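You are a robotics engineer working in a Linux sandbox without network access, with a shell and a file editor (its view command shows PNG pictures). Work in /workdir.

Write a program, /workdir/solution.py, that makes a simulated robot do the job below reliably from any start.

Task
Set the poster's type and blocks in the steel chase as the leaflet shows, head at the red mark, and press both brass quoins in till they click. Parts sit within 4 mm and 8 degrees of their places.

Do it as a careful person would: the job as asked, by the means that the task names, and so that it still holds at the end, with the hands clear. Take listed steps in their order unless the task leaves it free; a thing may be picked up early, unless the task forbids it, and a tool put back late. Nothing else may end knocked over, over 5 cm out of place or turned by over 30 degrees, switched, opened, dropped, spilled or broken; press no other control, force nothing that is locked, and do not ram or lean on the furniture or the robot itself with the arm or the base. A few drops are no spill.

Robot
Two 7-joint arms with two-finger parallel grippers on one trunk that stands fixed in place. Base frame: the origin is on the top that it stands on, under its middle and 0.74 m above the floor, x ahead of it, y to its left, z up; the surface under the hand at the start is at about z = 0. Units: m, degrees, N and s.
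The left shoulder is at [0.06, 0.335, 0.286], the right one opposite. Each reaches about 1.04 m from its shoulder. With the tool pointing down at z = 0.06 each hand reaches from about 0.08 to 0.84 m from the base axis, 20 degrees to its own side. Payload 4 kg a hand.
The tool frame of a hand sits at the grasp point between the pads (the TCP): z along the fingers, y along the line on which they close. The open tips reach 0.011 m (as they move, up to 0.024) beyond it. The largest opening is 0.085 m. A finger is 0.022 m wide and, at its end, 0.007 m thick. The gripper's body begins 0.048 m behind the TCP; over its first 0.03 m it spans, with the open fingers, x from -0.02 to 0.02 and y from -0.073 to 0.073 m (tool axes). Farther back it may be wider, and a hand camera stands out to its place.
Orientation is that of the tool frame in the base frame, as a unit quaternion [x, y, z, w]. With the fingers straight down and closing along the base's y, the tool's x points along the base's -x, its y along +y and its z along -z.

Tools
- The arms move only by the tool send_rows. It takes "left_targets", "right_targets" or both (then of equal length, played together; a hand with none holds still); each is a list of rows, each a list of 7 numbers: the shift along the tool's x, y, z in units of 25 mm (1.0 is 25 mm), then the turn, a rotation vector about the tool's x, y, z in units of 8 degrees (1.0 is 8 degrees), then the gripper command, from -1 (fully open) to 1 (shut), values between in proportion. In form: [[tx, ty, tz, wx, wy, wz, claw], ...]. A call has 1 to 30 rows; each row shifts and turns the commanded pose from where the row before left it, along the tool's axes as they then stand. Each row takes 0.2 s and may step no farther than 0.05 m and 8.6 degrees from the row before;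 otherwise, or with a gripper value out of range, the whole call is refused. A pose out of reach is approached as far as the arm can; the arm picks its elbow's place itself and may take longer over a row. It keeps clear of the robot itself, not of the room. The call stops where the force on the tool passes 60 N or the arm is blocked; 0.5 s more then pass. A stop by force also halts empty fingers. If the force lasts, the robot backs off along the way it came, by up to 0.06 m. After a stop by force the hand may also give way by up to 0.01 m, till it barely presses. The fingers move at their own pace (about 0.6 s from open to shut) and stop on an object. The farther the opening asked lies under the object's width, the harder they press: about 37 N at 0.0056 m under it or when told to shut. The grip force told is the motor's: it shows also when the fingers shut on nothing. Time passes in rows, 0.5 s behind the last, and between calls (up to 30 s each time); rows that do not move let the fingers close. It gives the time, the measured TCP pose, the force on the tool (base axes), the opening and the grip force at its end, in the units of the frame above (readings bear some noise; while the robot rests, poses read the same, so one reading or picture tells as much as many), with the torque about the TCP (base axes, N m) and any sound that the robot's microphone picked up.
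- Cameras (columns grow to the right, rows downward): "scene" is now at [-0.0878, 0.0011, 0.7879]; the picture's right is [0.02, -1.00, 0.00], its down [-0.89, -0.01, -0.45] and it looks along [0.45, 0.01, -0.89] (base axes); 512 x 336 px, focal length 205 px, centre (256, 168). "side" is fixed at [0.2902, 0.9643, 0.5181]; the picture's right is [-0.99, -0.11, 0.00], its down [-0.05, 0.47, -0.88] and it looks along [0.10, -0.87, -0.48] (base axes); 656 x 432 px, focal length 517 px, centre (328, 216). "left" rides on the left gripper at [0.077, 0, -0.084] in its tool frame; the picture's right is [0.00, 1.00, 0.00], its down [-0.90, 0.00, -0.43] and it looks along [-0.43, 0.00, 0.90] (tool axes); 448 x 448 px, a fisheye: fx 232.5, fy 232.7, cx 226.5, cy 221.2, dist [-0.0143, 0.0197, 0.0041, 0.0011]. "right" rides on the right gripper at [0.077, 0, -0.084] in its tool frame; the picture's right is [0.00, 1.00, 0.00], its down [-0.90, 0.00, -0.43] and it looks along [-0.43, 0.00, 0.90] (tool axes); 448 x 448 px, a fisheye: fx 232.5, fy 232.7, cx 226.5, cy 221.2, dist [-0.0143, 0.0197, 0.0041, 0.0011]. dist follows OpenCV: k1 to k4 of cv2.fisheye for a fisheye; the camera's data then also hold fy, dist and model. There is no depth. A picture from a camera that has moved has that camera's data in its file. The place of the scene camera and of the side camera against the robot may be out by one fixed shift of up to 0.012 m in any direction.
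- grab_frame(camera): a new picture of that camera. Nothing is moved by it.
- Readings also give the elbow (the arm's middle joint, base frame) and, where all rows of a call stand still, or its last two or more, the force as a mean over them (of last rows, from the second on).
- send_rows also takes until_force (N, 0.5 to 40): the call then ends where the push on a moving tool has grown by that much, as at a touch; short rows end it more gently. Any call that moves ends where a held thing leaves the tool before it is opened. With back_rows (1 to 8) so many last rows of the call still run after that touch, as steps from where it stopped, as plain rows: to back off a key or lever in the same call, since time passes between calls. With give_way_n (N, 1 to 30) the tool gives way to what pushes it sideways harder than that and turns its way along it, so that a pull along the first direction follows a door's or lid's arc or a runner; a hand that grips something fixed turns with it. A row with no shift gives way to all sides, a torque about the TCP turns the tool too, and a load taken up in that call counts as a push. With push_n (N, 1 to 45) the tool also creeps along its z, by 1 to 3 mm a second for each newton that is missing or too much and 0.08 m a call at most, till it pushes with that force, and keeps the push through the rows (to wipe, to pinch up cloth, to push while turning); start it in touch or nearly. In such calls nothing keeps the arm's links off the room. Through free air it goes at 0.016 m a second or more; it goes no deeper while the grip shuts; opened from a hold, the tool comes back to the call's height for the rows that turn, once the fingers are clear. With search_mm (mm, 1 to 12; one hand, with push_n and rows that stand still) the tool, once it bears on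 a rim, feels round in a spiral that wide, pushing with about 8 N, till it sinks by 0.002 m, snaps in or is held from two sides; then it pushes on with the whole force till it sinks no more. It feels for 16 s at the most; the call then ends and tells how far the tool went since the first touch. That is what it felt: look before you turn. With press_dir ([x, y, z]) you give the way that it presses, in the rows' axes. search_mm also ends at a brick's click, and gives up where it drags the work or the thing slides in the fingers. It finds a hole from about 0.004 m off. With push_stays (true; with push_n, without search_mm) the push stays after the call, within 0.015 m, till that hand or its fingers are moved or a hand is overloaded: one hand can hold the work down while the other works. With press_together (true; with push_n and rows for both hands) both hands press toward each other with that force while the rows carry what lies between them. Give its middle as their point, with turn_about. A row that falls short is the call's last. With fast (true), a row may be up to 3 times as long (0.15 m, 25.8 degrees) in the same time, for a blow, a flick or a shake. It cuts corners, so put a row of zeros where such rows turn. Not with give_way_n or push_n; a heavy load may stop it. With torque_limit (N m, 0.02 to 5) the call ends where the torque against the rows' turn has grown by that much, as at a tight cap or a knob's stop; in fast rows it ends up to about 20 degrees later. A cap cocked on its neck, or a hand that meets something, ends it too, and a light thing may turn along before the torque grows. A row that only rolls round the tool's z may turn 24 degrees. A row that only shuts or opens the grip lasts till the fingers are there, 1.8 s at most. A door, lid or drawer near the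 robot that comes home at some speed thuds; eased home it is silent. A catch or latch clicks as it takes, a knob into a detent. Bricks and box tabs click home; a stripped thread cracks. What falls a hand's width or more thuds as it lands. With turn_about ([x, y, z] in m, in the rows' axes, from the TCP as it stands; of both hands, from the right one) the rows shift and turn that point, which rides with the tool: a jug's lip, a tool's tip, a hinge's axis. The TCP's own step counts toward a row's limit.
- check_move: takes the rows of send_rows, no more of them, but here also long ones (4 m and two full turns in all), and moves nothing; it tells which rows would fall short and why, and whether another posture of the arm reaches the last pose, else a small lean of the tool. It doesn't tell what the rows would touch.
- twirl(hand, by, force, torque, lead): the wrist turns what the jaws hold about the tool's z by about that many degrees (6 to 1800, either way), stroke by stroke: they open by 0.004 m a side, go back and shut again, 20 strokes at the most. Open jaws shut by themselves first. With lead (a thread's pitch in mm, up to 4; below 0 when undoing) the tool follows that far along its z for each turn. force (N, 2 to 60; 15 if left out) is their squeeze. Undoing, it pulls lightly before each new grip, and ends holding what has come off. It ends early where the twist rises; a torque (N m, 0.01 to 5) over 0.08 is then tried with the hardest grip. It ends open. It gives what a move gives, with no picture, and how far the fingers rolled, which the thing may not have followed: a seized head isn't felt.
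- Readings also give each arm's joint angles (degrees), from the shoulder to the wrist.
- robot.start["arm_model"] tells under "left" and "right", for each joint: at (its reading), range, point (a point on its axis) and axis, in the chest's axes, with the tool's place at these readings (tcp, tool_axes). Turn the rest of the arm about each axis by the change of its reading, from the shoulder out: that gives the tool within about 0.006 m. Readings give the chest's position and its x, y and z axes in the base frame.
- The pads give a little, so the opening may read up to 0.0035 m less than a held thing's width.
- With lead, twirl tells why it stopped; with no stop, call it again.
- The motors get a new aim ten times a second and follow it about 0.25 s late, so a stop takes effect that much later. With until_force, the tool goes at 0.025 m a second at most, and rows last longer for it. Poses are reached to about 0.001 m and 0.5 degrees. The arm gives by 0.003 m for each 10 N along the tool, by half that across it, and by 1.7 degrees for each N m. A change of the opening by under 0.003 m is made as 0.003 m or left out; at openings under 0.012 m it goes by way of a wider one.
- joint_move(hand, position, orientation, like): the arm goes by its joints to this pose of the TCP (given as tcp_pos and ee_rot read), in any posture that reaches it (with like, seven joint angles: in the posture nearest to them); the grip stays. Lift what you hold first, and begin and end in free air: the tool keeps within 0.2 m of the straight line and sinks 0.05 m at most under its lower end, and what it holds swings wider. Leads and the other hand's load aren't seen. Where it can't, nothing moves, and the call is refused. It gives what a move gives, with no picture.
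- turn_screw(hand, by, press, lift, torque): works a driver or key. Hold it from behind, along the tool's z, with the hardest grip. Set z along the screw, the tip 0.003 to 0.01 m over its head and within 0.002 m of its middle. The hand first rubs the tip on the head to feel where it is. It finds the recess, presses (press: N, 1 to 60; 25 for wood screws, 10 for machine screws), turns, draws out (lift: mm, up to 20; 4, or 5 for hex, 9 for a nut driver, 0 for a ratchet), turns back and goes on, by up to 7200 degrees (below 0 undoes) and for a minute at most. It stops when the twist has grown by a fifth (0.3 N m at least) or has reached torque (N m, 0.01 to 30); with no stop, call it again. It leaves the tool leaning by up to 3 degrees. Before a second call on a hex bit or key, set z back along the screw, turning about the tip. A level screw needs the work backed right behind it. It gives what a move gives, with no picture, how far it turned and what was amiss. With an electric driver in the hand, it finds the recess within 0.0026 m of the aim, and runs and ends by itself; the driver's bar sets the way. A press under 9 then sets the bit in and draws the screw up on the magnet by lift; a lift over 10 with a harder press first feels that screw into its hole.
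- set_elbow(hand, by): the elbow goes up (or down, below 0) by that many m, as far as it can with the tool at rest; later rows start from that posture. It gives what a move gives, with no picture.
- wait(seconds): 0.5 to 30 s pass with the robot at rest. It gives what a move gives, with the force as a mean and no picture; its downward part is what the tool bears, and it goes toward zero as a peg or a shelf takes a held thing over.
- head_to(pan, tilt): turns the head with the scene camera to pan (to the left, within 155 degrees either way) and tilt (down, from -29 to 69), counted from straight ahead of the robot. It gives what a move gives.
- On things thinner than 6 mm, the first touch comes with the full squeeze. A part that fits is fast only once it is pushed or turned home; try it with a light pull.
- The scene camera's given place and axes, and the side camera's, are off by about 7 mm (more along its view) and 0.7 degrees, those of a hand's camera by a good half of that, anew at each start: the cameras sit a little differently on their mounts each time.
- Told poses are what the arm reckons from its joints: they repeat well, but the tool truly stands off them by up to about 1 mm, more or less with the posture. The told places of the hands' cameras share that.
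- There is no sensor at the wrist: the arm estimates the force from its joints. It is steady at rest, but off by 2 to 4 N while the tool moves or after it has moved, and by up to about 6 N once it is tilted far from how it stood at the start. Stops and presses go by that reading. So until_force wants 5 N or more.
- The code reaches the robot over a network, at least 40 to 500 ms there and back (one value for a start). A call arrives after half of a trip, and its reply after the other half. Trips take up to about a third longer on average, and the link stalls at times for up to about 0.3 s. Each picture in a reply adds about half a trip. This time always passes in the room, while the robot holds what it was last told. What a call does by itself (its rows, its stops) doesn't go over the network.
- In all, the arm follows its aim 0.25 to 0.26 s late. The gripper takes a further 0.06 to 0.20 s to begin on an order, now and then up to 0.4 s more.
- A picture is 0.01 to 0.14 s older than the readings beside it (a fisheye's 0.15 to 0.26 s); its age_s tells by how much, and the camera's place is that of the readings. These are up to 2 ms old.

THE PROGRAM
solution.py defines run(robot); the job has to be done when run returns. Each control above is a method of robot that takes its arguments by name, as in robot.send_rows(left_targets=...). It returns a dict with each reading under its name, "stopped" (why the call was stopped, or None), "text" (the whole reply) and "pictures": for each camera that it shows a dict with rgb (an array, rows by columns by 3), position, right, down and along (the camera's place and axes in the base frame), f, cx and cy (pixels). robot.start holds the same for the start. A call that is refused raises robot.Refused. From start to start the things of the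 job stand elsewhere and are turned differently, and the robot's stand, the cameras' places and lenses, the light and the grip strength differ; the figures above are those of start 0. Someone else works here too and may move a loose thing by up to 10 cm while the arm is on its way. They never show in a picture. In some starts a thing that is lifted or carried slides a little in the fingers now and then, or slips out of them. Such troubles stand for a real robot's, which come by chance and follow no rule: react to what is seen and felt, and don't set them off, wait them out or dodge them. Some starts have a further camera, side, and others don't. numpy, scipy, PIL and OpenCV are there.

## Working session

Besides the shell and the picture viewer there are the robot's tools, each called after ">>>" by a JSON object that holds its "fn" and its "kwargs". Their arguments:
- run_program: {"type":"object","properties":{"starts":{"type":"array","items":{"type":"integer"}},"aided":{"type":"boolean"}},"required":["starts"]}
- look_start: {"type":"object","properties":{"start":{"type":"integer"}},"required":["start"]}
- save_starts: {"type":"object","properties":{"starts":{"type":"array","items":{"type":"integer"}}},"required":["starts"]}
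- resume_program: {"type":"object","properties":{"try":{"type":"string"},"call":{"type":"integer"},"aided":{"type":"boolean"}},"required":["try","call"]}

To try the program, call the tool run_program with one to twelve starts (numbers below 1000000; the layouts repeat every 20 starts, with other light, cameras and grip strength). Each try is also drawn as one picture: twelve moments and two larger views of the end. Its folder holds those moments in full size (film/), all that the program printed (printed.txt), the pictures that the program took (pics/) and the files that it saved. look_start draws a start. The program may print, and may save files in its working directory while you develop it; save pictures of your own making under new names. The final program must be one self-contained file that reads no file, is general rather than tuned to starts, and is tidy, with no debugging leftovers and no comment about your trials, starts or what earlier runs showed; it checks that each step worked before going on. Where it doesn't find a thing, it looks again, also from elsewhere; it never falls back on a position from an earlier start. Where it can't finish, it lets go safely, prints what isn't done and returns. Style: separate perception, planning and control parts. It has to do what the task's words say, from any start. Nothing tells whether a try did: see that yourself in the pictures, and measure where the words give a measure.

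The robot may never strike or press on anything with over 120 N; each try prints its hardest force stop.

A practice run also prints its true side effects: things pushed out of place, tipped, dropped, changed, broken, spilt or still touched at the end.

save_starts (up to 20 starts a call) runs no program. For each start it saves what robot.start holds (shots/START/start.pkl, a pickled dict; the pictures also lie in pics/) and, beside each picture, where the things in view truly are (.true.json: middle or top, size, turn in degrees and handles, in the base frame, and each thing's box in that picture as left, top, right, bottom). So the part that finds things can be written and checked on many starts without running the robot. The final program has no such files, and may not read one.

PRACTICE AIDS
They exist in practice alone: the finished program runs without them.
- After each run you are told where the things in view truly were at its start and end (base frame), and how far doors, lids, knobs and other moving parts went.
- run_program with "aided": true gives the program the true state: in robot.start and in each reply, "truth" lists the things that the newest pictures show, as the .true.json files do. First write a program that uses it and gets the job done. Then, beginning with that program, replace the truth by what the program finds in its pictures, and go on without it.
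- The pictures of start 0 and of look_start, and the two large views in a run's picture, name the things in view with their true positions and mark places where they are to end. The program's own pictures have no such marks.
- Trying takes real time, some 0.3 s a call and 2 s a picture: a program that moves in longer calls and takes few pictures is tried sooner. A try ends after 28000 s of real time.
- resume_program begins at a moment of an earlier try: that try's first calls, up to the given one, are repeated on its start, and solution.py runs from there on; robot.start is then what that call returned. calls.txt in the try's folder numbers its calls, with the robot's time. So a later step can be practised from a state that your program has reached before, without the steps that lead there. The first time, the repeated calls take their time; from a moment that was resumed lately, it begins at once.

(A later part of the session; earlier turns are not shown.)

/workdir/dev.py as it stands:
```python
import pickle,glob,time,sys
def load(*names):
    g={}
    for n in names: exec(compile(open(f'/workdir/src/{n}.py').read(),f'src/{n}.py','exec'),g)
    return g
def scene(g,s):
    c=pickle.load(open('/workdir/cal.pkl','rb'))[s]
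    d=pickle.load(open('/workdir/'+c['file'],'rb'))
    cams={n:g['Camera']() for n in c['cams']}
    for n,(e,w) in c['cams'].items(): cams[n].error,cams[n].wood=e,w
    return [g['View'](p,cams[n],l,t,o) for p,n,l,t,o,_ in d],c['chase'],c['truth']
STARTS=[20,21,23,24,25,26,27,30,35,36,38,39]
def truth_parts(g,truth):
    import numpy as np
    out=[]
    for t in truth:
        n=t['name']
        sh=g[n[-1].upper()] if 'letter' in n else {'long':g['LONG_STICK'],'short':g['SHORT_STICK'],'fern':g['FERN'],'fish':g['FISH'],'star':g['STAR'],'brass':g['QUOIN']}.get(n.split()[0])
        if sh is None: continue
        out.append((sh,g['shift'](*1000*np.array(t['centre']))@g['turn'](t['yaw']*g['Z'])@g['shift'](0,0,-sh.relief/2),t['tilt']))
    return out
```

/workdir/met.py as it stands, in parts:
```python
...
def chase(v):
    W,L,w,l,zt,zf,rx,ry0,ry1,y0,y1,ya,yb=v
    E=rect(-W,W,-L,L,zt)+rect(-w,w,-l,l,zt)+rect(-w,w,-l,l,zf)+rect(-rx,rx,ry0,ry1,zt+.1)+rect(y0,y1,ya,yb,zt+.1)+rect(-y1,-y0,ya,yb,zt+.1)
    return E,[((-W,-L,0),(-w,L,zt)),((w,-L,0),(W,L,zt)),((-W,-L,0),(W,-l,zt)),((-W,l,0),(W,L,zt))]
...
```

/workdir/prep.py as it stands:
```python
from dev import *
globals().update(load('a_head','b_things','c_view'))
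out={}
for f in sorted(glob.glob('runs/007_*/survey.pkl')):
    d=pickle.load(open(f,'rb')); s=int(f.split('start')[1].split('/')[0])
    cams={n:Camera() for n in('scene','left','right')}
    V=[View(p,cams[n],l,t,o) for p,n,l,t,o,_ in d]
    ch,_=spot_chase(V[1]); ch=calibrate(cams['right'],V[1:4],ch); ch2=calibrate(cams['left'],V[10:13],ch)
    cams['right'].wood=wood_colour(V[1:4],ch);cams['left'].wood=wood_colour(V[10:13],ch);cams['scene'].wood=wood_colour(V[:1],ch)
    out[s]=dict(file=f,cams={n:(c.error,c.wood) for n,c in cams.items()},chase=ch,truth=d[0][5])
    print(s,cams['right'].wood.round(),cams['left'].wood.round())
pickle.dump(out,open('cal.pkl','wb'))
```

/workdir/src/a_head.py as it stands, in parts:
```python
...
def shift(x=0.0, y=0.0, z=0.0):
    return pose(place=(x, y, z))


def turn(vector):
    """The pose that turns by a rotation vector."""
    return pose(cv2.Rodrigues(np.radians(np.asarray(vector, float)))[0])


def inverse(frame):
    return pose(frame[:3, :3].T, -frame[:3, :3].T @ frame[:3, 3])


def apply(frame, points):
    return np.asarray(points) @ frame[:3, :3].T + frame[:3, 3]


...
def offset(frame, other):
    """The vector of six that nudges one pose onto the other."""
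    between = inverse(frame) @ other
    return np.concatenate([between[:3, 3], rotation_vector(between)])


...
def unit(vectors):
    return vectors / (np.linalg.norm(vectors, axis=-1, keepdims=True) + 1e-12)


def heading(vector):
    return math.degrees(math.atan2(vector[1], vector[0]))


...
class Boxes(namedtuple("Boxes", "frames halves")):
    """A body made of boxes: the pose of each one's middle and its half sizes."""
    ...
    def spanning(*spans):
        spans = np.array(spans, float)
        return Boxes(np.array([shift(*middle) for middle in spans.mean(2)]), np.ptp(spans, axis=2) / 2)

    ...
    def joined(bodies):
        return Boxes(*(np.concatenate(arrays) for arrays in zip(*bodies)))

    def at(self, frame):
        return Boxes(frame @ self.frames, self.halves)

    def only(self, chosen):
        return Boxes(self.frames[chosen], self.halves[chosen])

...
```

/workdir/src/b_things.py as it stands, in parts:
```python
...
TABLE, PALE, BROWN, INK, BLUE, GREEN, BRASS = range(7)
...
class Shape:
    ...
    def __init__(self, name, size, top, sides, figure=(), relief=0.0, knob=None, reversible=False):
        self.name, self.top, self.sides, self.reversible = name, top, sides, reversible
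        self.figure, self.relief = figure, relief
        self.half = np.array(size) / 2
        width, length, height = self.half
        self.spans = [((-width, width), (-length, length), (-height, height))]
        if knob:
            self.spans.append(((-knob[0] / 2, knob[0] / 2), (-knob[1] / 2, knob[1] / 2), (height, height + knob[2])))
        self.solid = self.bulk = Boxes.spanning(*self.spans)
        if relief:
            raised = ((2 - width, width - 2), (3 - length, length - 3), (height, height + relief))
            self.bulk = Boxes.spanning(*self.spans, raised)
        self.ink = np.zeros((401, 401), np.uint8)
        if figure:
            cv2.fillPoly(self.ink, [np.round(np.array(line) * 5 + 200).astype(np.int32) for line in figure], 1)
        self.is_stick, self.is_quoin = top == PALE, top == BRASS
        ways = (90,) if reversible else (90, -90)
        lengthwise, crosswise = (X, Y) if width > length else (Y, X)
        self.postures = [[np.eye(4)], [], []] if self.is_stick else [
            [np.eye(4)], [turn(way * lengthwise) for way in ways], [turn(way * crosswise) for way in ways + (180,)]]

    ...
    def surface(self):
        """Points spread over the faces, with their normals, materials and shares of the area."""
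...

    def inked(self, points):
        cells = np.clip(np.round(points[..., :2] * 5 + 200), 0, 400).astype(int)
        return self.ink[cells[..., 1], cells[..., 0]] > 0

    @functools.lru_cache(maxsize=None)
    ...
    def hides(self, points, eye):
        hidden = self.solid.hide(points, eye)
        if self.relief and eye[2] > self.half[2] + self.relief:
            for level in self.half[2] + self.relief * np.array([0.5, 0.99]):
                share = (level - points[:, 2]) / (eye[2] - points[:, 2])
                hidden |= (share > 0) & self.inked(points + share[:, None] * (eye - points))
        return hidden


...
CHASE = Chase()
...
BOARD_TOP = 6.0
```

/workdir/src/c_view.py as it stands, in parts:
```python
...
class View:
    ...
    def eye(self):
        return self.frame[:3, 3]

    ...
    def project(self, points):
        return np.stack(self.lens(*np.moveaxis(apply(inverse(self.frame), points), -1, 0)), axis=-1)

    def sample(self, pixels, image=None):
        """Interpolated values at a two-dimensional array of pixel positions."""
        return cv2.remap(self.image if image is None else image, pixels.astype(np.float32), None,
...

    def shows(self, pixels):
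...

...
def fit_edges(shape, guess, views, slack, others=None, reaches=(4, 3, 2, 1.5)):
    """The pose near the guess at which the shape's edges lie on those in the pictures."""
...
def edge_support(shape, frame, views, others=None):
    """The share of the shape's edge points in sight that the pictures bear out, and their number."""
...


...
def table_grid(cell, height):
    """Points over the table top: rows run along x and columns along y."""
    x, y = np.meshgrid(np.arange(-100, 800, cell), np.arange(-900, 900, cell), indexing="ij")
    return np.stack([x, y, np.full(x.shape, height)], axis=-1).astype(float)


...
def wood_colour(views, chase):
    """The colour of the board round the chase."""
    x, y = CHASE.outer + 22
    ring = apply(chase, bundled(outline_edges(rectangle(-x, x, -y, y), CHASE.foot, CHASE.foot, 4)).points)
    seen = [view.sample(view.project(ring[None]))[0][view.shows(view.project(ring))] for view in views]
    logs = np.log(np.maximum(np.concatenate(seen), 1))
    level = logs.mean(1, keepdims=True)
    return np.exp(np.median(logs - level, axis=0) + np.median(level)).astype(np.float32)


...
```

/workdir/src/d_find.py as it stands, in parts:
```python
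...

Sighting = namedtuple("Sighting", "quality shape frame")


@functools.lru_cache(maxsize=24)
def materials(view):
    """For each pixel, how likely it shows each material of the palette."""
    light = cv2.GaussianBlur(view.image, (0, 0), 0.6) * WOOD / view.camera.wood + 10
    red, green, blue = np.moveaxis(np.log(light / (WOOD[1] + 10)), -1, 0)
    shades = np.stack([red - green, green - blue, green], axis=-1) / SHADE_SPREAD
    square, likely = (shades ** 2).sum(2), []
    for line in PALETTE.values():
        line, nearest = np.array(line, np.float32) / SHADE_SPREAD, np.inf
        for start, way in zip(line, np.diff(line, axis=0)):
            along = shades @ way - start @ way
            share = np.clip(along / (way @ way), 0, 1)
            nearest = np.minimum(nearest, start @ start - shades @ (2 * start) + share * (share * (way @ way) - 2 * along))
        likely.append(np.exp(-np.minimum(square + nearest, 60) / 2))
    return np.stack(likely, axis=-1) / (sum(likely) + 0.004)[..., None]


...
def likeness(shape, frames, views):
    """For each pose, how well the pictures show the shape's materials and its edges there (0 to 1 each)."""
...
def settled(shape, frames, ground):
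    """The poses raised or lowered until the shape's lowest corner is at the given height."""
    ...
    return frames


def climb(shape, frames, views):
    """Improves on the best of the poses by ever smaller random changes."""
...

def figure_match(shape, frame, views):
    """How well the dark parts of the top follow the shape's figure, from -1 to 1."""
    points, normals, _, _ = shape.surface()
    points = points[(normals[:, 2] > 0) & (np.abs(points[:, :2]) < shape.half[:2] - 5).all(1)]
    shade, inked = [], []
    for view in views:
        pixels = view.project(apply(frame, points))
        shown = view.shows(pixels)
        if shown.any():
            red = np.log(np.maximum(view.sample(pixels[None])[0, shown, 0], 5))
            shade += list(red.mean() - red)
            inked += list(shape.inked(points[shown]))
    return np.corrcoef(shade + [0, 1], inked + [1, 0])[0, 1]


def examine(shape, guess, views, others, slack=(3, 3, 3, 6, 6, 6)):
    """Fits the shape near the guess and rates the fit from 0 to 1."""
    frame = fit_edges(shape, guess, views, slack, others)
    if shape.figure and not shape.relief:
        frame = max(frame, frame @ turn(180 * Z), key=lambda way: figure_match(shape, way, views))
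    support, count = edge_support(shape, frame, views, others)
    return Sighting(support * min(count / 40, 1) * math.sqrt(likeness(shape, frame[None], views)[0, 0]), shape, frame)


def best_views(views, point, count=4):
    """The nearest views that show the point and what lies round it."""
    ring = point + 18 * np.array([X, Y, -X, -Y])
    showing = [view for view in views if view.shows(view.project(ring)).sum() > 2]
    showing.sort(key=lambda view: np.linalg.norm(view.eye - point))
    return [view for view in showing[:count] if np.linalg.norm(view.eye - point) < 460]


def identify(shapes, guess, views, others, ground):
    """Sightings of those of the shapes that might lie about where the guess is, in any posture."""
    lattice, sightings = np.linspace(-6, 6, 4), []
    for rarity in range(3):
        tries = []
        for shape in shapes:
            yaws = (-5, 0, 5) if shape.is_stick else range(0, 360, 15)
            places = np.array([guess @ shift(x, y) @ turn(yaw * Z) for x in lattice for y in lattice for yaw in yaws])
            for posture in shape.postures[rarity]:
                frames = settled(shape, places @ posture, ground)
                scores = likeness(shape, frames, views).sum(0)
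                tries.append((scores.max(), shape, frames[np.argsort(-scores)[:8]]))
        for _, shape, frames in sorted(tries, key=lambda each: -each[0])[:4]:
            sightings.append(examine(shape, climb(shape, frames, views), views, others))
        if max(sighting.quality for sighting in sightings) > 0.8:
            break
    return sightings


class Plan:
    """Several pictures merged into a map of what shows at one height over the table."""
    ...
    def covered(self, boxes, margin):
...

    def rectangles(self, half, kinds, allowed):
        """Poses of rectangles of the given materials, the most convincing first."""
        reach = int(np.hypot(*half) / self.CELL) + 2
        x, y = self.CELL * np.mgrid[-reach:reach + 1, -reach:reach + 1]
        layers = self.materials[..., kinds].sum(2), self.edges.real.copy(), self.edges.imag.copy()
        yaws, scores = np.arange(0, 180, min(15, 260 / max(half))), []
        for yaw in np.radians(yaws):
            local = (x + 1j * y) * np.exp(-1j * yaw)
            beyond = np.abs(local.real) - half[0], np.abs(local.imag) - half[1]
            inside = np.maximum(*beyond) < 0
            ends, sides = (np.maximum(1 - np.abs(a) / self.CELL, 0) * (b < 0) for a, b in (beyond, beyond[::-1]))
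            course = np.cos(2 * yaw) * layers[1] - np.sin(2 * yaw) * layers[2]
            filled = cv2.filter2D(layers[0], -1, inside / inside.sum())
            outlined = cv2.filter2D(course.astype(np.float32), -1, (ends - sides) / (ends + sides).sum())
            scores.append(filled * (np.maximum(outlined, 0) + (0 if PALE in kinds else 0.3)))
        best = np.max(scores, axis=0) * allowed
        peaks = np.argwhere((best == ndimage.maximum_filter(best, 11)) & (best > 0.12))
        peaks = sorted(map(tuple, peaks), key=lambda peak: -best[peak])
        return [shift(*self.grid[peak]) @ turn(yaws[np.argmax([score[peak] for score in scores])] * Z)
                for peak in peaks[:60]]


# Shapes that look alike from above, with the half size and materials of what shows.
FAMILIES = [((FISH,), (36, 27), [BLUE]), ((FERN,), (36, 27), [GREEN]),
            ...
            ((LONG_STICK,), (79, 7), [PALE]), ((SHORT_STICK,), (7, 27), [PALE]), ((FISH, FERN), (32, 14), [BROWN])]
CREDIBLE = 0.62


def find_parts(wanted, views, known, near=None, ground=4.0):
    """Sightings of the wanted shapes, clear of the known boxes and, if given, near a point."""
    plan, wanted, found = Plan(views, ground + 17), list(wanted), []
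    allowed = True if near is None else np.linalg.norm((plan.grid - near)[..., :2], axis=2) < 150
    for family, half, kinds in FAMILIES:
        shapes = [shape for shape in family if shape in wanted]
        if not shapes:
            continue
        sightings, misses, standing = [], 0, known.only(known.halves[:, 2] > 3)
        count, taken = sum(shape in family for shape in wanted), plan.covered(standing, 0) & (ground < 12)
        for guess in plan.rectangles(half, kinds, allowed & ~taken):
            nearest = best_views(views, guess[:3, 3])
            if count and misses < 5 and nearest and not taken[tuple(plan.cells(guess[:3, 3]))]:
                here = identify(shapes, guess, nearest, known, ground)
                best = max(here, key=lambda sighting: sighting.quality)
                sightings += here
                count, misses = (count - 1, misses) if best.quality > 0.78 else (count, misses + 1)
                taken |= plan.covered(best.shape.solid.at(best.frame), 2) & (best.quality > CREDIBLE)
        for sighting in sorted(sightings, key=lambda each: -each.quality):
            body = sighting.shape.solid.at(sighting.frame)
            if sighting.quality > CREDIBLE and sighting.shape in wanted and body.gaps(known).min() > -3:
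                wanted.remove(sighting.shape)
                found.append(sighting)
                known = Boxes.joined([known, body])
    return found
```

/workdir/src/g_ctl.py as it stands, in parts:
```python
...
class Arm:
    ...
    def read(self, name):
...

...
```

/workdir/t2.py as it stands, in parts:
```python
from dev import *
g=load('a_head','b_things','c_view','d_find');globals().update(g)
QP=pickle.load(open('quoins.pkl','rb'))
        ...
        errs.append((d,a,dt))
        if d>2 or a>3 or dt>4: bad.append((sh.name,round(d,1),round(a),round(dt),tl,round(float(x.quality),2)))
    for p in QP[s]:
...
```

```bash
cd /workdir && cat > ed.py <<'E'
def rep(f,*pairs):
    p='/workdir/src/'+f+'.py';s=open(p).read()
    for a,b in zip(pairs[::2],pairs[1::2]):
        assert s.count(a)==1,(f,s.count(a),a)
        s=s.replace(a,b)
    open(p,'w').write(s)
def between(f,a,b,new):
    p='/workdir/src/'+f+'.py';s=open(p).read()
    assert s.count(a)==1,(f,s.count(a),a)
    i=s.index(a);j=s.index(b,i+len(a)) if b else len(s)
    open(p,'w').write(s[:i]+new+s[j:])
E
python3 - <<'E'
from ed import *
rep('b_things','''        self.ink = np.zeros((401, 401), np.uint8)
        if figure:
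            cv2.fillPoly(self.ink, [np.round(np.array(line) * 5 + 200).astype(np.int32) for line in figure], 1)
''','''        blank = np.ones((401, 401), np.uint8)
        if figure:
            cv2.fillPoly(blank, [np.round(np.array(line) * 5 + 200).astype(np.int32) for line in figure], 0)
        self.ink_distances = cv2.distanceTransform(blank, cv2.DIST_L2, 3) / 5
''','''    def inked(self, points):
        cells = np.clip(np.round(points[..., :2] * 5 + 200), 0, 400).astype(int)
        return self.ink[cells[..., 1], cells[..., 0]] > 0
''','''    def inked(self, points, margin=0.0):
        cells = np.clip(np.round(points[..., :2] * 5 + 200), 0, 400).astype(int)
        return self.ink_distances[cells[..., 1], cells[..., 0]] <= margin
''','''            for level in self.half[2] + self.relief * np.array([0.5, 0.99]):
                share = (level - points[:, 2]) / (eye[2] - points[:, 2])
                hidden |= (share > 0) & self.inked(points + share[:, None] * (eye - points))
''','''            blur = ~self.inked(points, 1.0) * np.linalg.norm(eye) / 110
            for level in self.half[2] + self.relief * np.array([0.5, 0.99]):
                share = (level - points[:, 2]) / (eye[2] - points[:, 2])
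                hidden |= (share > 0) & self.inked(points + share[:, None] * (eye - points), blur)
''')
between('d_find','def figure_match','def best_views','''def figure_match(shape, frame, views):
    """How well the dark parts of the top follow the shape's figure, from -1 to 1."""
    points, normals, _, _ = shape.surface()
    points = points[(normals[:, 2] > 0) & (np.abs(points[:, :2]) < 0.85 * shape.half[:2]).all(1)]
    shade, inked = [0, 0.1], [1, 0]
    for view in views:
        pixels = view.project(apply(frame, points))
        shown = view.shows(pixels)
        if shown.any() and unit(view.eye - frame[:3, 3]) @ frame[:3, 2] > 0.3:
            red = np.log(np.maximum(view.sample(pixels[None])[0, shown, 0], 5))
            shade += list(red.mean() - red)
            inked += list(shape.inked(points[shown]))
    return np.corrcoef(shade, inked)[0, 1]


def examine(shape, guess, views, others, slack=(3, 3, 3, 6, 6, 6)):
    """Fits the shape near the guess and rates the fit from 0 to 1."""
    frame = fit_edges(shape, guess, views, slack, others)
    support, count = edge_support(shape, frame, views, others)
    quality = math.sqrt(support * min(count / 40, 1) * likeness(shape, frame[None], views)[0, 0])
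    if shape.figure and not shape.relief:
        frame = max(frame, frame @ turn(180 * Z), key=lambda way: figure_match(shape, way, views))
    if shape.figure:
        quality *= 0.6 + 0.5 * min(figure_match(shape, frame, views) if frame[2, 2] > 0.5 else 0.5, 0.8)
    return Sighting(quality, shape, frame)


''')
rep('d_find','''for sighting in sightings) > 0.8:''','''for sighting in sightings) > (SURE if not shapes[0].is_quoin or rarity else 1):''',
'''CREDIBLE = 0.62
''','','''Sighting = namedtuple("Sighting", "quality shape frame")
''','''Sighting = namedtuple("Sighting", "quality shape frame")
CREDIBLE, SURE = 0.64, 0.74
''','''                count, misses = (count - 1, misses) if best.quality > 0.78 else (count, misses + 1)
''','''                count, misses = count - (best.quality > SURE), misses + (best.quality < CREDIBLE)
''')
E
python3 t2.py 20 -v; python3 t2.py 21 23 24 25 26 > o1.txt & python3 t2.py 27 30 35 36 38 39 > o2.txt; wait; cat o1.txt o2.txt
```

```text
20 19 t 17.9 n 27 minq [(0.74, 'letter I'), (0.74, 'letter R')] [1.6 0.4 1.2] [('letter R', np.float64(3.1), 0, 2, 0, 0.74), ('letter I', np.float64(695.0), 43, 85, 0, 0.74), ('star ornament', np.float64(2.1), 1, 1, 0, 0.8), ('quoin', array([ 484., -292.,   23.]))]
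    [ 234. -190.] [(0.94, 'fish', 1.0)]
    [216. -86.] [(0.84, 'fern', 1.0)]
    [490. 498.] [(0.79, 'T', 1.0), (0.66, 'L', 1.0), (0.5, 'I', 0.9)]
    [432. 364.] [(0.8, 'star', 1.0), (0.42, 'I', 1.0), (0.24, 'L', 1.0)]
    [536. 362.] [(0.75, 'star', 1.0), (0.37, 'I', 1.0), (0.26, 'L', 1.0)]
    [374. 380.] [(0.83, 'E', 1.0), (0.62, 'L', 1.0), (0.58, 'S', 1.0)]
    [372. 306.] [(0.79, 'P', 1.0), (0.51, 'R', 1.0), (0.48, 'E', 1.0)]
    [372. 232.] [(0.76, 'L', 1.0), (0.54, 'E', 1.0), (0.46, 'I', 1.0)]
    [138. 258.] [(0.74, 'R', 1.0), (0.67, 'P', 1.0), (0.54, 'L', 1.0)]
    [446. 222.] [(0.81, 'A', 1.0), (0.42, 'T', 1.0), (0.33, 'L', 1.0)]
    [-100.  132.] [(0.66, 'P', 0.1), (0.65, 'P', 0.1), (0.65, 'A', 0.2)]
    [-40. -92.] [(0.69, 'star', 0.3), (0.68, 'I', 0.1), (0.68, 'I', -1.0)]
    [468. 308.] [(0.8, 'N', 1.0), (0.47, 'L', 1.0), (0.38, 'R', 1.0)]
    [-66. 146.] [(0.6, 'P', -1.0), (0.57, 'L', 0.1), (0.57, 'L', 0.1)]
    [-68. -82.] [(0.67, 'R', -1.0), (0.67, 'P', -0.4), (0.66, 'A', -1.0)]
    [ -24. -216.] [(0.74, 'I', 0.1), (0.7, 'I', -1.0), (0.68, 'L', 0.3)]
    [ -40. -526.] [(0.51, 'star', -0.9), (0.48, 'I', 0.1), (0.47, 'L', 0.3)]
    [ -40. -512.] [(0.61, 'I', 0.2), (0.6, 'S', -0.9), (0.57, 'L', -1.0)]
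    [ -34. -132.] [(0.68, 'star', -0.8), (0.68, 'I', 0.1), (0.66, 'star', 0.2)]
    [242. 232.] [(0.86, 'S', 1.0), (0.61, 'E', 1.0), (0.45, 'L', 1.0)]
    [ -40. -470.] [(0.74, 'L', 0.2), (0.73, 'E', 0.3), (0.73, 'E', 0.3)]
    [ 316. -214.] [(0.91, 'quoin', 0.0), (0.71, 'quoin', 1.0)]
    [332. 626.] [(0.84, 'quoin', -0.9), (0.73, 'quoin', 0.7), (0.69, 'quoin', 0.4)]
    [ 422. -130.] [(0.96, 'long', 1.0)]
    [ 480. -130.] [(0.94, 'long', 1.0)]
    [ 366. -118.] [(0.94, 'long', 1.0)]
    [ 318. -324.] [(0.92, 'short', 1.0)]
21 19 t 21.9 n 31 minq [(0.73, 'letter I'), (0.79, 'quoin')] [1.2 0.2 0.3] [('letter I', np.float64(550.9), 73, 134, 15, 0.73), ('quoin', array([ 384., -406.,   23.]))]
23 19 t 16.5 n 24 minq [(0.75, 'quoin'), (0.78, 'letter E')] [1.1 0.4 0.9] [('short stick', np.float64(1.7), 1, 6, 0, 0.91), ('long stick', np.float64(4.5), 0, 2, 0, 0.95), ('quoin', array([ 317., -361.,   23.]))]
24 19 t 16.7 n 25 minq [(0.76, 'quoin'), (0.77, 'fern block')] [1.  0.3 0.9] [('fern block', np.float64(0.9), 0, 4, 0, 0.77), ('quoin', array([ 355., -411.,   23.]))]
25 19 t 20.7 n 31 minq [(0.68, 'star ornament'), (0.75, 'quoin')] [1.8 0.2 0.9] [('letter R', np.float64(2.2), 0, 1, 12, 0.84), ('letter I', np.float64(237.9), 64, 90, 0, 0.79), ('long stick', np.float64(2.3), 0, 2, 0, 0.93), ('fish block', np.float64(2.4), 0, 1, 0, 0.91), ('star ornament', np.float64(161.9), 0, 88, 90, 0.87), ('quoin', array([ 403., -422.,   23.]))]
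26 17 t 17.7 n 24 minq [(0.77, 'quoin'), (0.83, 'fern block')] [1.1 0.3 0.8] [('miss', 'letter I'), ('miss', 'letter N'), ('long stick', np.float64(0.6), 0, 5, 0, 0.95), ('fish block', np.float64(3.5), 1, 1, 0, 0.84), ('quoin', array([ 414., -373.,   23.]))]
27 18 t 18.2 n 28 minq [(0.75, 'fern block'), (0.75, 'quoin')] [1.7 0.3 1.3] [('long stick', np.float64(2.5), 0, 4, 0, 0.91), ('fern block', np.float64(2.9), 1, 4, 0, 0.75), ('fish block', np.float64(5.0), 1, 4, 0, 0.81), ('long stick', np.float64(2.1), 0, 5, 0, 0.86), ('miss', 'letter S'), ('letter L', np.float64(2.5), 0, 2, 0, 0.8), ('quoin', array([ 416., -502.,   23.]))]
30 18 t 14.6 n 21 minq [(0.7, 'letter N'), (0.7, 'letter R')] [1.2 0.2 0.6] [('letter R', np.float64(467.6), 9, 85, 0, 0.7), ('letter I', np.float64(685.8), 49, 87, 0, 0.79), ('letter N', np.float64(772.4), 73, 166, 0, 0.7), ('miss', 'letter S')]
35 16 t 16.1 n 21 minq [(0.79, 'quoin'), (0.8, 'letter R')] [0.9 0.3 0.5] [('letter I', np.float64(319.9), 23, 92, 0, 0.81), ('miss', 'letter N'), ('miss', 'letter T'), ('star ornament', np.float64(124.0), 0, 90, 90, 0.93), ('quoin', array([ 360., -300.,   23.]))]
36 19 t 15.6 n 21 minq [(0.76, 'letter I'), (0.78, 'long stick')] [1.2 0.1 0.5] [('fern block', np.float64(2.4), 1, 2, 0, 0.79), ('long stick', np.float64(1.6), 0, 4, 0, 0.83), ('letter L', np.float64(3.2), 0, 1, 0, 0.82), ('quoin', array([ 388., -451.,   23.]))]
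38 19 t 22.5 n 35 minq [(0.71, 'letter I'), (0.75, 'quoin')] [1.1 0.3 1.1] [('letter I', np.float64(843.1), 29, 129, 0, 0.71), ('fern block', np.float64(1.7), 1, 4, 0, 0.84), ('quoin', array([ 401., -458.,   23.]))]
39 19 t 24.2 n 35 minq [(0.73, 'star ornament'), (0.74, 'quoin')] [1.  0.2 1.2] [('letter I', np.float64(2.6), 0, 1, 0, 0.81), ('fish block', np.float64(3.0), 1, 4, 0, 0.8), ('long stick', np.float64(4.2), 0, 2, 0, 0.94), ('quoin', array([ 416., -361.,   23.]))]
```

```bash
cd /workdir && python3 - <<'E'
from ed import *
between('d_find','    def rectangles','# Shapes that look alike','''    def rectangles(self, half, kinds, allowed, known):
        """Poses of free-lying rectangles of the given materials, the most convincing first."""
        reach = int(np.hypot(*half) / self.CELL) + 14
        x, y = self.CELL * np.mgrid[-reach:reach + 1, -reach:reach + 1]
        stuff = self.materials[..., kinds].sum(2)
        ground = np.maximum(self.materials[..., [TABLE, PALE]].sum(2), self.covered(known, 6))
        yaws, scores = np.arange(0, 180, min(15, 260 / max(half))), []
        for yaw in np.radians(yaws):
            local = (x + 1j * y) * np.exp(-1j * yaw)
            beyond = np.abs(local.real) - half[0], np.abs(local.imag) - half[1]
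            inside, ring = np.maximum(*beyond) < 0, np.abs(np.maximum(*beyond) - 17) < 3
            ends, sides = (np.maximum(1 - np.abs(a) / self.CELL, 0) * (b < 0) for a, b in (beyond, beyond[::-1]))
            course = (self.edges * np.complex64(np.exp(2j * yaw))).real.copy()
            outlined = np.maximum(cv2.filter2D(course, -1, (ends - sides) / (ends + sides).sum()), 0)
            free = np.clip(2.5 * cv2.filter2D(ground, -1, ring / ring.sum()) - 1, 0, 1)
            scores.append(free * cv2.filter2D(stuff, -1, inside / inside.sum()) * (outlined + 0.3 * (PALE not in kinds)))
        best = np.max(scores, axis=0) * allowed
        peaks = np.argwhere((best == ndimage.maximum_filter(best, 11)) & (best > 0.12))
        peaks = sorted(map(tuple, peaks), key=lambda peak: -best[peak])
        return [shift(*self.grid[peak]) @ turn(yaws[np.argmax([score[peak] for score in scores])] * Z)
                for peak in peaks[:60]]


''')
rep('d_find','allowed & ~taken):','allowed & ~taken, known):',
'''            sightings.append(examine(shape, climb(shape, frames, views), views, others))
''','''            quality, _, frame = examine(shape, climb(shape, frames, views), views, others)
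            afloat = abs(frame[2, 3] - settled(shape, frame, ground)[2, 3])
            sightings.append(Sighting(quality * np.interp(afloat, (9, 20), (1, 0.6)), shape, frame))
''')
rep('c_view','np.arange(-100, 800, cell), np.arange(-900, 900, cell)','np.arange(0, 760, cell), np.arange(-800, 800, cell)')
E
sed -i 's/round(d,1)/round(float(d),1)/; s/if d>2 or a>3 or dt>4/if d>3.5 or a>3 or dt>6/' t2.py
python3 t2.py 20 21 23 24 25 26 > o1.txt & python3 t2.py 27 30 35 36 38 39 > o2.txt; wait; cat o1.txt o2.txt
```

```text
20 19 t 14.1 n 19 minq [(0.74, 'letter R'), (0.75, 'star ornament')] [1.6 0.4 1.2] []
21 19 t 13.2 n 19 minq [(0.85, 'letter R'), (0.86, 'star ornament')] [1.2 0.2 0.3] []
23 19 t 13.5 n 19 minq [(0.78, 'letter E'), (0.8, 'quoin')] [1.1 0.4 0.9] [('long stick', 4.5, 0, 2, 0, 0.95)]
24 18 t 21.1 n 24 minq [(0.75, 'quoin'), (0.77, 'fern block')] [0.9 0.3 0.9] [('miss', 'letter N')]
25 19 t 14.3 n 22 minq [(0.71, 'star ornament'), (0.75, 'quoin')] [1.8 0.2 0.9] [('quoin', array([ 403., -422.,   23.]))]
26 19 t 13.6 n 19 minq [(0.77, 'letter I'), (0.79, 'quoin')] [1.1 0.2 0.7] [('fish block', 3.5, 1, 1, 0, 0.84)]
27 19 t 22.6 n 27 minq [(0.7, 'quoin'), (0.73, 'letter S')] [1.7 0.3 1.5] [('fish block', 5.0, 1, 4, 0, 0.81), ('quoin', array([ 416., -502.,   23.]))]
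30 19 t 13.7 n 19 minq [(0.78, 'letter S'), (0.83, 'letter R')] [1.1 0.2 0.4] []
35 19 t 13.8 n 19 minq [(0.74, 'star ornament'), (0.8, 'letter R')] [0.9 0.2 0.5] []
36 19 t 13.9 n 19 minq [(0.76, 'letter I'), (0.78, 'long stick')] [1.2 0.1 0.5] []
38 19 t 13.8 n 19 minq [(0.83, 'letter R'), (0.83, 'quoin')] [1.1 0.3 1. ] []
39 19 t 20.9 n 27 minq [(0.73, 'quoin'), (0.73, 'star ornament')] [1.  0.2 1.2] [('long stick', 4.2, 0, 2, 0, 0.94), ('quoin', array([ 416., -361.,   23.]))]
```

```bash
cd /workdir && (python3 t2.py 24 25 -v > o1.txt & python3 t2.py 27 39 -v > o2.txt; wait; head -25 o1.txt | cut -c1-100; cat o1.txt o2.txt | grep -E "quoin" | cut -c1-140)
```

```text
24 18 t 21.6 n 24 minq [(0.75, 'quoin'), (0.77, 'fern block')] [0.9 0.3 0.9] [('miss', 'letter N')]
    [ 202. -276.] [(0.93, 'fish', 1.0)]
    [ 184. -148.] [(0.77, 'fern', 1.0)]
    [520. 434.] [(0.87, 'T', 1.0), (0.77, 'L', 1.0), (0.63, 'I', 0.9)]
    [308. 202.] [(0.89, 'L', 1.0), (0.57, 'E', 1.0), (0.55, 'T', 1.0)]
    [432. 476.] [(0.88, 'star', 1.0), (0.45, 'I', 1.0), (0.24, 'E', 0.9)]
    [336. 364.] [(0.84, 'E', 1.0), (0.71, 'L', 1.0), (0.59, 'S', 1.0)]
    [364. 224.] [(0.84, 'P', 1.0), (0.55, 'R', 1.0), (0.52, 'E', 1.0)]
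    [204. 296.] [(0.83, 'R', 1.0), (0.68, 'P', 1.0), (0.51, 'E', 1.0)]
    [224. 180.] [(0.9, 'S', 1.0), (0.67, 'E', 1.0), (0.51, 'L', 1.0)]
    [454. 192.] [(0.88, 'A', 1.0), (0.43, 'T', 1.0), (0.38, 'P', 0.9)]
    [468. 288.] [(0.9, 'star', 1.0), (0.44, 'I', 1.0), (0.26, 'E', 1.0)]
    [416. -42.] [(0.22, 'E', 1.0), (0.22, 'A', 0.2), (0.2, 'R', -0.0)]
    [416. 102.] [(0.24, 'A', -0.0), (0.22, 'A', 0.6), (0.21, 'R', 0.3)]
    [404.  90.] [(0.3, 'L', 1.0), (0.24, 'E', 0.9), (0.21, 'R', 0.4)]
    [204. 354.] [(0.87, 'I', 1.0), (0.58, 'L', 1.0), (0.48, 'E', 1.0)]
    [404. -30.] [(0.3, 'P', 1.0), (0.22, 'E', 0.9), (0.2, 'R', 0.5)]
    [528.  -4.] [(0.68, 'E', -0.6), (0.6, 'I', -1.0), (0.57, 'star', -1.0)]
    [230. -48.] [(0.24, 'I', 0.7), (0.19, 'R', 0.9), (0.19, 'R', 0.2)]
    [ 460. -356.] [(0.91, 'quoin', 0.0), (0.7, 'quoin', 1.0)]
    [ 354. -418.] [(0.75, 'quoin', -0.0), (0.6, 'quoin', 1.0)]
    [ 314. -180.] [(0.92, 'long', 1.0)]
    [ 428. -180.] [(0.93, 'long', 1.0)]
    [ 374. -164.] [(0.93, 'long', 1.0)]
    [ 460. -292.] [(0.89, 'short', 1.0)]
24 18 t 21.6 n 24 minq [(0.75, 'quoin'), (0.77, 'fern block')] [0.9 0.3 0.9] [('miss', 'letter N')]
    [ 460. -356.] [(0.91, 'quoin', 0.0), (0.7, 'quoin', 1.0)]
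    [ 354. -418.] [(0.75, 'quoin', -0.0), (0.6, 'quoin', 1.0)]
25 19 t 14.9 n 22 minq [(0.71, 'star ornament'), (0.75, 'quoin')] [1.8 0.2 0.9] [('quoin', array([ 403., -422.,   23.]))]
    [ 502. -438.] [(0.89, 'quoin', 0.0), (0.71, 'quoin', 1.0)]
    [310. 490.] [(0.69, 'quoin', 0.8), (0.68, 'quoin', 0.5), (0.66, 'quoin', 0.1)]
    [ 404. -422.] [(0.56, 'quoin', 0.0), (0.45, 'quoin', 1.0), (0.39, 'quoin', -1.0)]
    [238. 502.] [(0.67, 'quoin', -0.8), (0.66, 'quoin', -0.4), (0.61, 'quoin', 0.9)]
    [346. 560.] [(0.75, 'quoin', 1.0), (0.71, 'quoin', 0.1)]
27 19 t 22.2 n 27 minq [(0.7, 'quoin'), (0.73, 'letter S')] [1.7 0.3 1.5] [('fish block', 5.0, 1, 4, 0, 0.81), ('quoin', array([ 416., -502.
    [ 530. -444.] [(0.75, 'quoin', -0.1), (0.58, 'quoin', 1.0)]
    [310. 390.] [(0.65, 'quoin', 0.4), (0.58, 'quoin', 0.9), (0.57, 'quoin', 0.3)]
    [ 414. -506.] [(0.59, 'quoin', -0.0), (0.51, 'quoin', -1.0), (0.45, 'quoin', 1.0)]
    [238. 400.] [(0.7, 'quoin', -1.0), (0.63, 'quoin', -0.4), (0.56, 'quoin', 0.8)]
    [346. 460.] [(0.66, 'quoin', 0.5), (0.61, 'quoin', -0.2), (0.6, 'quoin', 1.0)]
39 19 t 21.0 n 27 minq [(0.73, 'quoin'), (0.73, 'star ornament')] [1.  0.2 1.2] [('long stick', 4.2, 0, 2, 0, 0.94), ('quoin', array([ 416.,
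    [ 490. -414.] [(0.89, 'quoin', 0.0), (0.68, 'quoin', 1.0)]
    [312. 542.] [(0.71, 'quoin', 0.9), (0.68, 'quoin', 0.4), (0.62, 'quoin', 0.1)]
    [ 414. -362.] [(0.63, 'quoin', -0.0), (0.49, 'quoin', -1.0), (0.44, 'quoin', 1.0)]
    [240. 552.] [(0.6, 'quoin', -0.4), (0.6, 'quoin', -1.0), (0.56, 'quoin', 0.1)]
    [348. 612.] [(0.73, 'quoin', 0.9), (0.65, 'quoin', -0.9), (0.62, 'quoin', -0.2)]
```

```bash
cd /workdir && python3 - <<'E'
from ed import *
rep('c_view','''    return np.exp(np.median(logs - level, axis=0) + np.median(level)).astype(np.float32)''',
'''    unclipped = logs[:, 0] <= max(math.log(215), np.percentile(logs[:, 0], 15))
    return np.exp(np.median((logs - level)[unclipped], axis=0) + np.median(level)).astype(np.float32)''')
rep('d_find','''    return np.stack(likely, axis=-1) / (sum(likely) + 0.004)[..., None]
''','''    likely = np.stack(likely, axis=-1) / (sum(likely) + 0.004)[..., None]
    glare = view.image[..., :2].min(2) > 243
    likely[glare, BRASS] = likely[glare, PALE] = 0.9
    return likely
''','''        stuff = self.materials[..., kinds].sum(2)
''','''        stuff = np.minimum(self.materials[..., kinds].sum(2), 4 * cv2.blur(self.materials[..., kinds[0]], (11, 11)))
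        if PALE not in kinds:
            disc = cv2.getStructuringElement(cv2.MORPH_ELLIPSE, (min(half) + 18,) * 2)
            too_large = cv2.erode(np.uint8(cv2.blur(stuff, (7, 7)) > 0.35), disc)
            allowed = allowed & (cv2.dilate(too_large, disc, iterations=2) == 0)
''')
E
python3 prep.py > /dev/null; python3 t2.py 20 21 23 24 25 26 > o1.txt & python3 t2.py 27 30 35 36 38 39 > o2.txt; wait; cat o1.txt o2.txt
```

```text
20 19 t 13.9 n 19 minq [(0.74, 'letter R'), (0.75, 'star ornament')] [1.6 0.4 1.2] []
21 19 t 14.2 n 19 minq [(0.85, 'letter R'), (0.86, 'star ornament')] [1.2 0.2 0.3] []
23 19 t 14.5 n 19 minq [(0.78, 'letter E'), (0.8, 'quoin')] [1.1 0.4 0.9] [('long stick', 4.5, 0, 2, 0, 0.95)]
24 19 t 13.8 n 19 minq [(0.77, 'letter R'), (0.79, 'letter E')] [1.  0.3 0.9] []
25 19 t 14.9 n 24 minq [(0.72, 'quoin'), (0.79, 'star ornament')] [1.8 0.2 0.9] [('quoin', array([ 403., -422.,   23.]))]
26 19 t 14.7 n 19 minq [(0.77, 'letter I'), (0.83, 'fern block')] [1.1 0.2 0.7] [('fish block', 3.5, 1, 1, 0, 0.84)]
27 19 t 20.9 n 23 minq [(0.69, 'letter S'), (0.73, 'letter A')] [1.7 0.2 1.1] [('fish block', 5.0, 1, 4, 0, 0.81)]
30 19 t 14.6 n 19 minq [(0.76, 'letter S'), (0.81, 'letter R')] [1.1 0.1 0.4] []
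35 19 t 14.3 n 19 minq [(0.74, 'star ornament'), (0.79, 'letter R')] [0.9 0.2 0.5] [('long stick', 4.1, 0, 1, 0, 0.94)]
36 19 t 14.3 n 19 minq [(0.75, 'letter I'), (0.79, 'fern block')] [1.2 0.1 0.6] []
38 19 t 14.2 n 19 minq [(0.82, 'letter R'), (0.84, 'letter I')] [1.1 0.3 1.1] []
39 19 t 18.8 n 22 minq [(0.73, 'star ornament'), (0.74, 'letter E')] [1.  0.3 1.2] [('long stick', 4.5, 0, 2, 0, 0.92)]
```

```bash
cd /workdir && python3 t2.py 25 -v | grep quoin; cat > t4.py <<'E'
from dev import *
g=load('a_head','b_things','c_view','d_find');globals().update(g)
V,ch,tr=scene(g,25)
pal=np.array([(128,128,128),(255,230,150),(200,80,0),(0,0,90),(0,0,255),(0,255,0),(255,255,0)])
p=np.array([403,-422,20.]);row=[];row2=[];K=4
for v in V[4:10]:
    c=v.project(p).astype(int).clip(33,414)
    row.append(cv2.resize(v.image[c[1]-33:c[1]+33,c[0]-33:c[0]+33],None,fx=K,fy=K,interpolation=cv2.INTER_CUBIC).clip(0,255));row2.append(cv2.resize((materials(v)[c[1]-33:c[1]+33,c[0]-33:c[0]+33]@pal).clip(0,255),None,fx=K,fy=K))
P=Plan(V[1:],21);m=cv2.resize((P.materials@pal).clip(0,255)[::-1,::-1],(1584,752))
cv2.imwrite('v/a.png',np.vstack([np.hstack(row),np.hstack(row2),m])[...,::-1])
E
python3 t4.py
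```

```text
25 19 t 14.8 n 24 minq [(0.72, 'quoin'), (0.79, 'star ornament')] [1.8 0.2 0.9] [('quoin', array([ 403., -422.,   23.]))]
    [ 500. -438.] [(0.89, 'quoin', 0.0), (0.71, 'quoin', 1.0)]
    [ 404. -422.] [(0.71, 'quoin', 0.0), (0.57, 'quoin', -1.0), (0.56, 'quoin', 1.0)]
    [ 602. -104.] [(0.3, 'quoin', -0.9), (0.21, 'quoin', -0.2), (0.18, 'quoin', -0.1)]
    [638. -72.] [(0.49, 'quoin', -0.5), (0.44, 'quoin', -1.0), (0.32, 'quoin', 0.9)]
    [596. -20.] [(0.27, 'quoin', 1.0), (0.18, 'quoin', 0.0), (0.16, 'quoin', -0.0)]
    [572. -40.] [(0.29, 'quoin', 1.0), (0.2, 'quoin', -0.0), (0.0, 'quoin', -0.0)]
    [ 282. -674.] [(0.72, 'quoin', -0.9), (0.56, 'quoin', 0.4), (0.56, 'quoin', -0.1)][ WARN:0@2.576] global loadsave.cpp:1063 imwrite_ Unsupported depth image for selected encoder is fallbacked to CV_8U.
```

View /workdir/v/a.png

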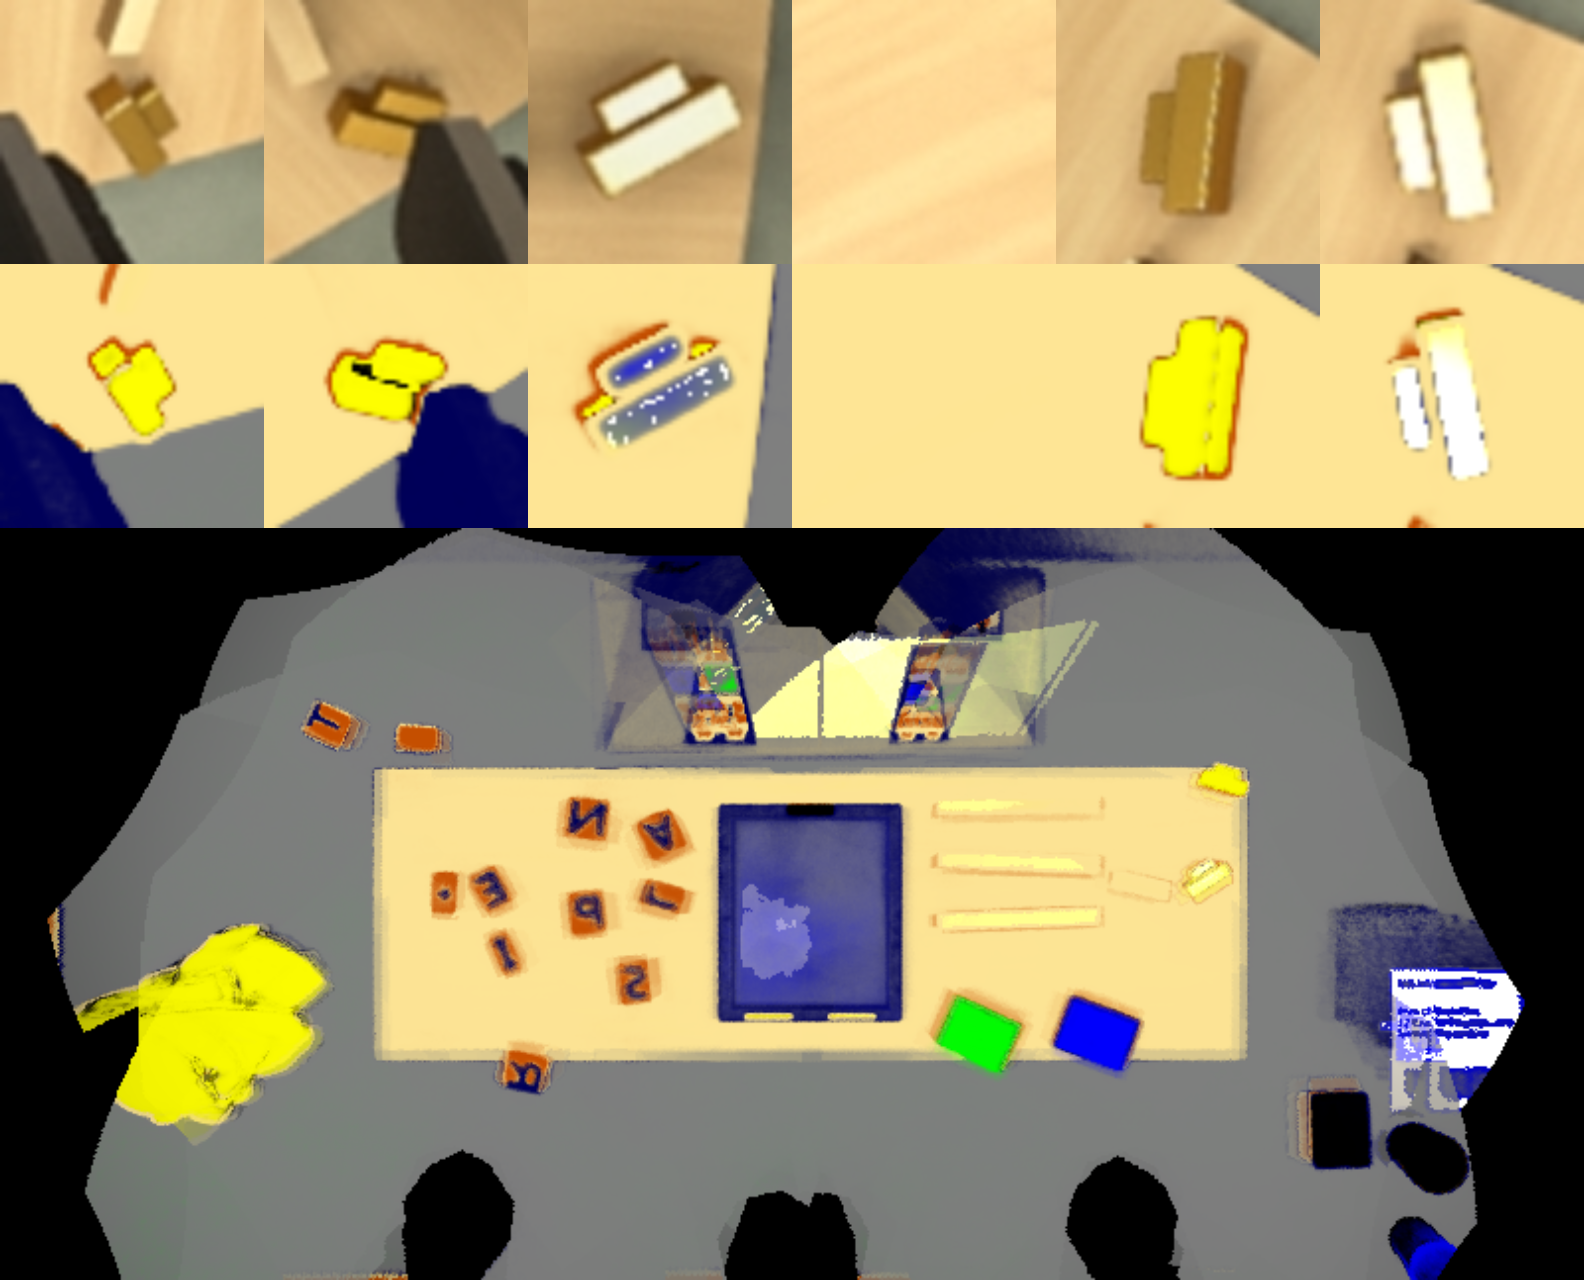

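```bash
cd /workdir && python3 - <<'E'
from ed import *
rep('d_find','''    glare = view.image[..., :2].min(2) > 243
    likely[glare, BRASS] = likely[glare, PALE] = 0.9
''','''    glare = np.clip((view.image[..., :2].min(2) - 218) / 16, 0, 0.9)
    likely[..., [PALE, BRASS]] = np.maximum(likely[..., [PALE, BRASS]], glare[..., None])
''','''if count and misses < 5 and nearest and not''','''if count and misses < 5 and len(nearest) > 1 and not''')
open('src/d_find.py','a').write('''# ---- What is known of the bench ----

ROBOT_POSTS = Boxes.spanning(((-70, 70), (-70, 70), (0, 800)), ((5, 115), (280, 390), (0, 340)),
                             ((5, 115), (-390, -280), (0, 340)))
TABLE_TOP = Boxes.spanning(((-500, 1500), (-1500, 1500), (-100, 0)))
LEAFLET_STAND = Boxes.spanning(((-235, 235), (0, 60), (0, 330))).at(shift(0, 17) @ turn(-30 * X))


class Bench:
    """The chase, the parts and whatever else is in the way, as last seen."""

    def __init__(self, chase, views):
        self.chase, self.loose, self.seated = chase, [], {}
        self.plan = plan = Plan(views, BOARD_TOP)
        under_chase = plan.covered(CHASE.solid.at(chase), 12)
        patches, _ = ndimage.label(ndimage.binary_opening((plan.materials[..., PALE] > 0.5) | under_chase, np.ones((11, 11))))
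        wood = plan.grid[patches == patches[tuple(plan.cells(chase[:3, 3]))]]
        middle, _, yaw = cv2.minAreaRect(wood[:, :2].astype(np.float32))
        self.board = shift(*middle) @ turn((yaw + 90 * round((heading(chase[:3, 0]) - yaw) / 90)) * Z)
        self.board_half = x, y = np.abs(apply(inverse(self.board), wood)).max(0)[:2]
        self.fixtures = Boxes.joined([TABLE_TOP, ROBOT_POSTS, LEAFLET_STAND.at(self.board @ shift(0, y)),
                                      Boxes.spanning(((-x, x), (-y, y), (-50, BOARD_TOP))).at(self.board)])
        clear = (plan.materials[..., TABLE] > 0.7) | plan.covered(self.fixtures.only(slice(1, None)), 15)
        clutter = ndimage.binary_opening(~clear, np.ones((19, 19))) & (plan.grid[..., 0] > 100)
        self.clutter = plan.CELL * (ndimage.distance_transform_edt(clutter) - ndimage.distance_transform_edt(~clutter))

    def things(self, without=None):
        """The chase and the parts as boxes."""
        parts = [part for part in [*self.loose, *self.seated.values()] if part is not without]
        return Boxes.joined([CHASE.bulk.at(self.chase)] + [part.shape.bulk.at(part.frame) for part in parts])

    def obstacles(self, without=None):
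        return Boxes.joined([self.things(without), self.fixtures])

    def depth_in_clutter(self, points):
        """How far each point lies within the ground plan of things of unknown height."""
        cells = np.clip(self.plan.cells(points), 0, np.array(self.clutter.shape) - 1)
        return self.clutter[cells[..., 0], cells[..., 1]]


''')
E
cat > t4.py <<'E'
from dev import *
g=load('a_head','b_things','c_view','d_find');globals().update(g)
ims=[]
for s in STARTS:
    V,ch,tr=scene(g,s);B=Bench(ch,V[1:]);P=B.plan
    acc=0;W=0
    for v in V[1:]:
        px=v.project(P.grid);st=(v.eye[2]-6)/np.linalg.norm(v.eye-P.grid,axis=2);w=v.shows(px)*(st>.5)*st**4;acc=acc+w[...,None]*v.sample(px);W=W+w
    im=(acc/(W[...,None]+1e-6)).clip(0,255).astype(np.uint8)
    im[np.abs(B.clutter)<3]=(255,0,0)
    for k in(4,5):
        c=B.fixtures.only([k]).points()[0];cv2.polylines(im,[cv2.convexHull(P.cells(c)[:,::-1])],True,(0,255,255))
    print(s,offset(ch,B.board).round(1)[[0,1,5]],B.board_half.round())
    ims.append(cv2.resize(im[::-1,::-1],None,fx=.7,fy=.7,interpolation=cv2.INTER_AREA))
cv2.imwrite('v/a.png',np.vstack([np.hstack(ims[i:i+3]) for i in range(0,12,3)])[...,::-1])
E
python3 t4.py
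```

```text
20 [ 1.3  0.5 -0.3] [439. 151.]
21 [0.6 0.4 0.1] [440. 150.]
23 [ 0.3 -6.5  0.2] [440. 157.]
24 [-0.1  0.2  0. ] [440. 150.]
25 [ 0.1 -0.4  0.1] [440. 150.]
26 [ 0.7  4.6 -0. ] [439. 154.]
27 [-12.8 -14.4  -2.5] [445. 151.]
30 [ 0.9 -0.   0.1] [439. 150.]
35 [0.4 4.5 0. ] [441. 154.]
36 [0.5 3.9 0.3] [441. 154.]
38 [9.  6.  0.1] [449. 156.]
39 [0.5 0.2 0.1] [440. 150.]
```

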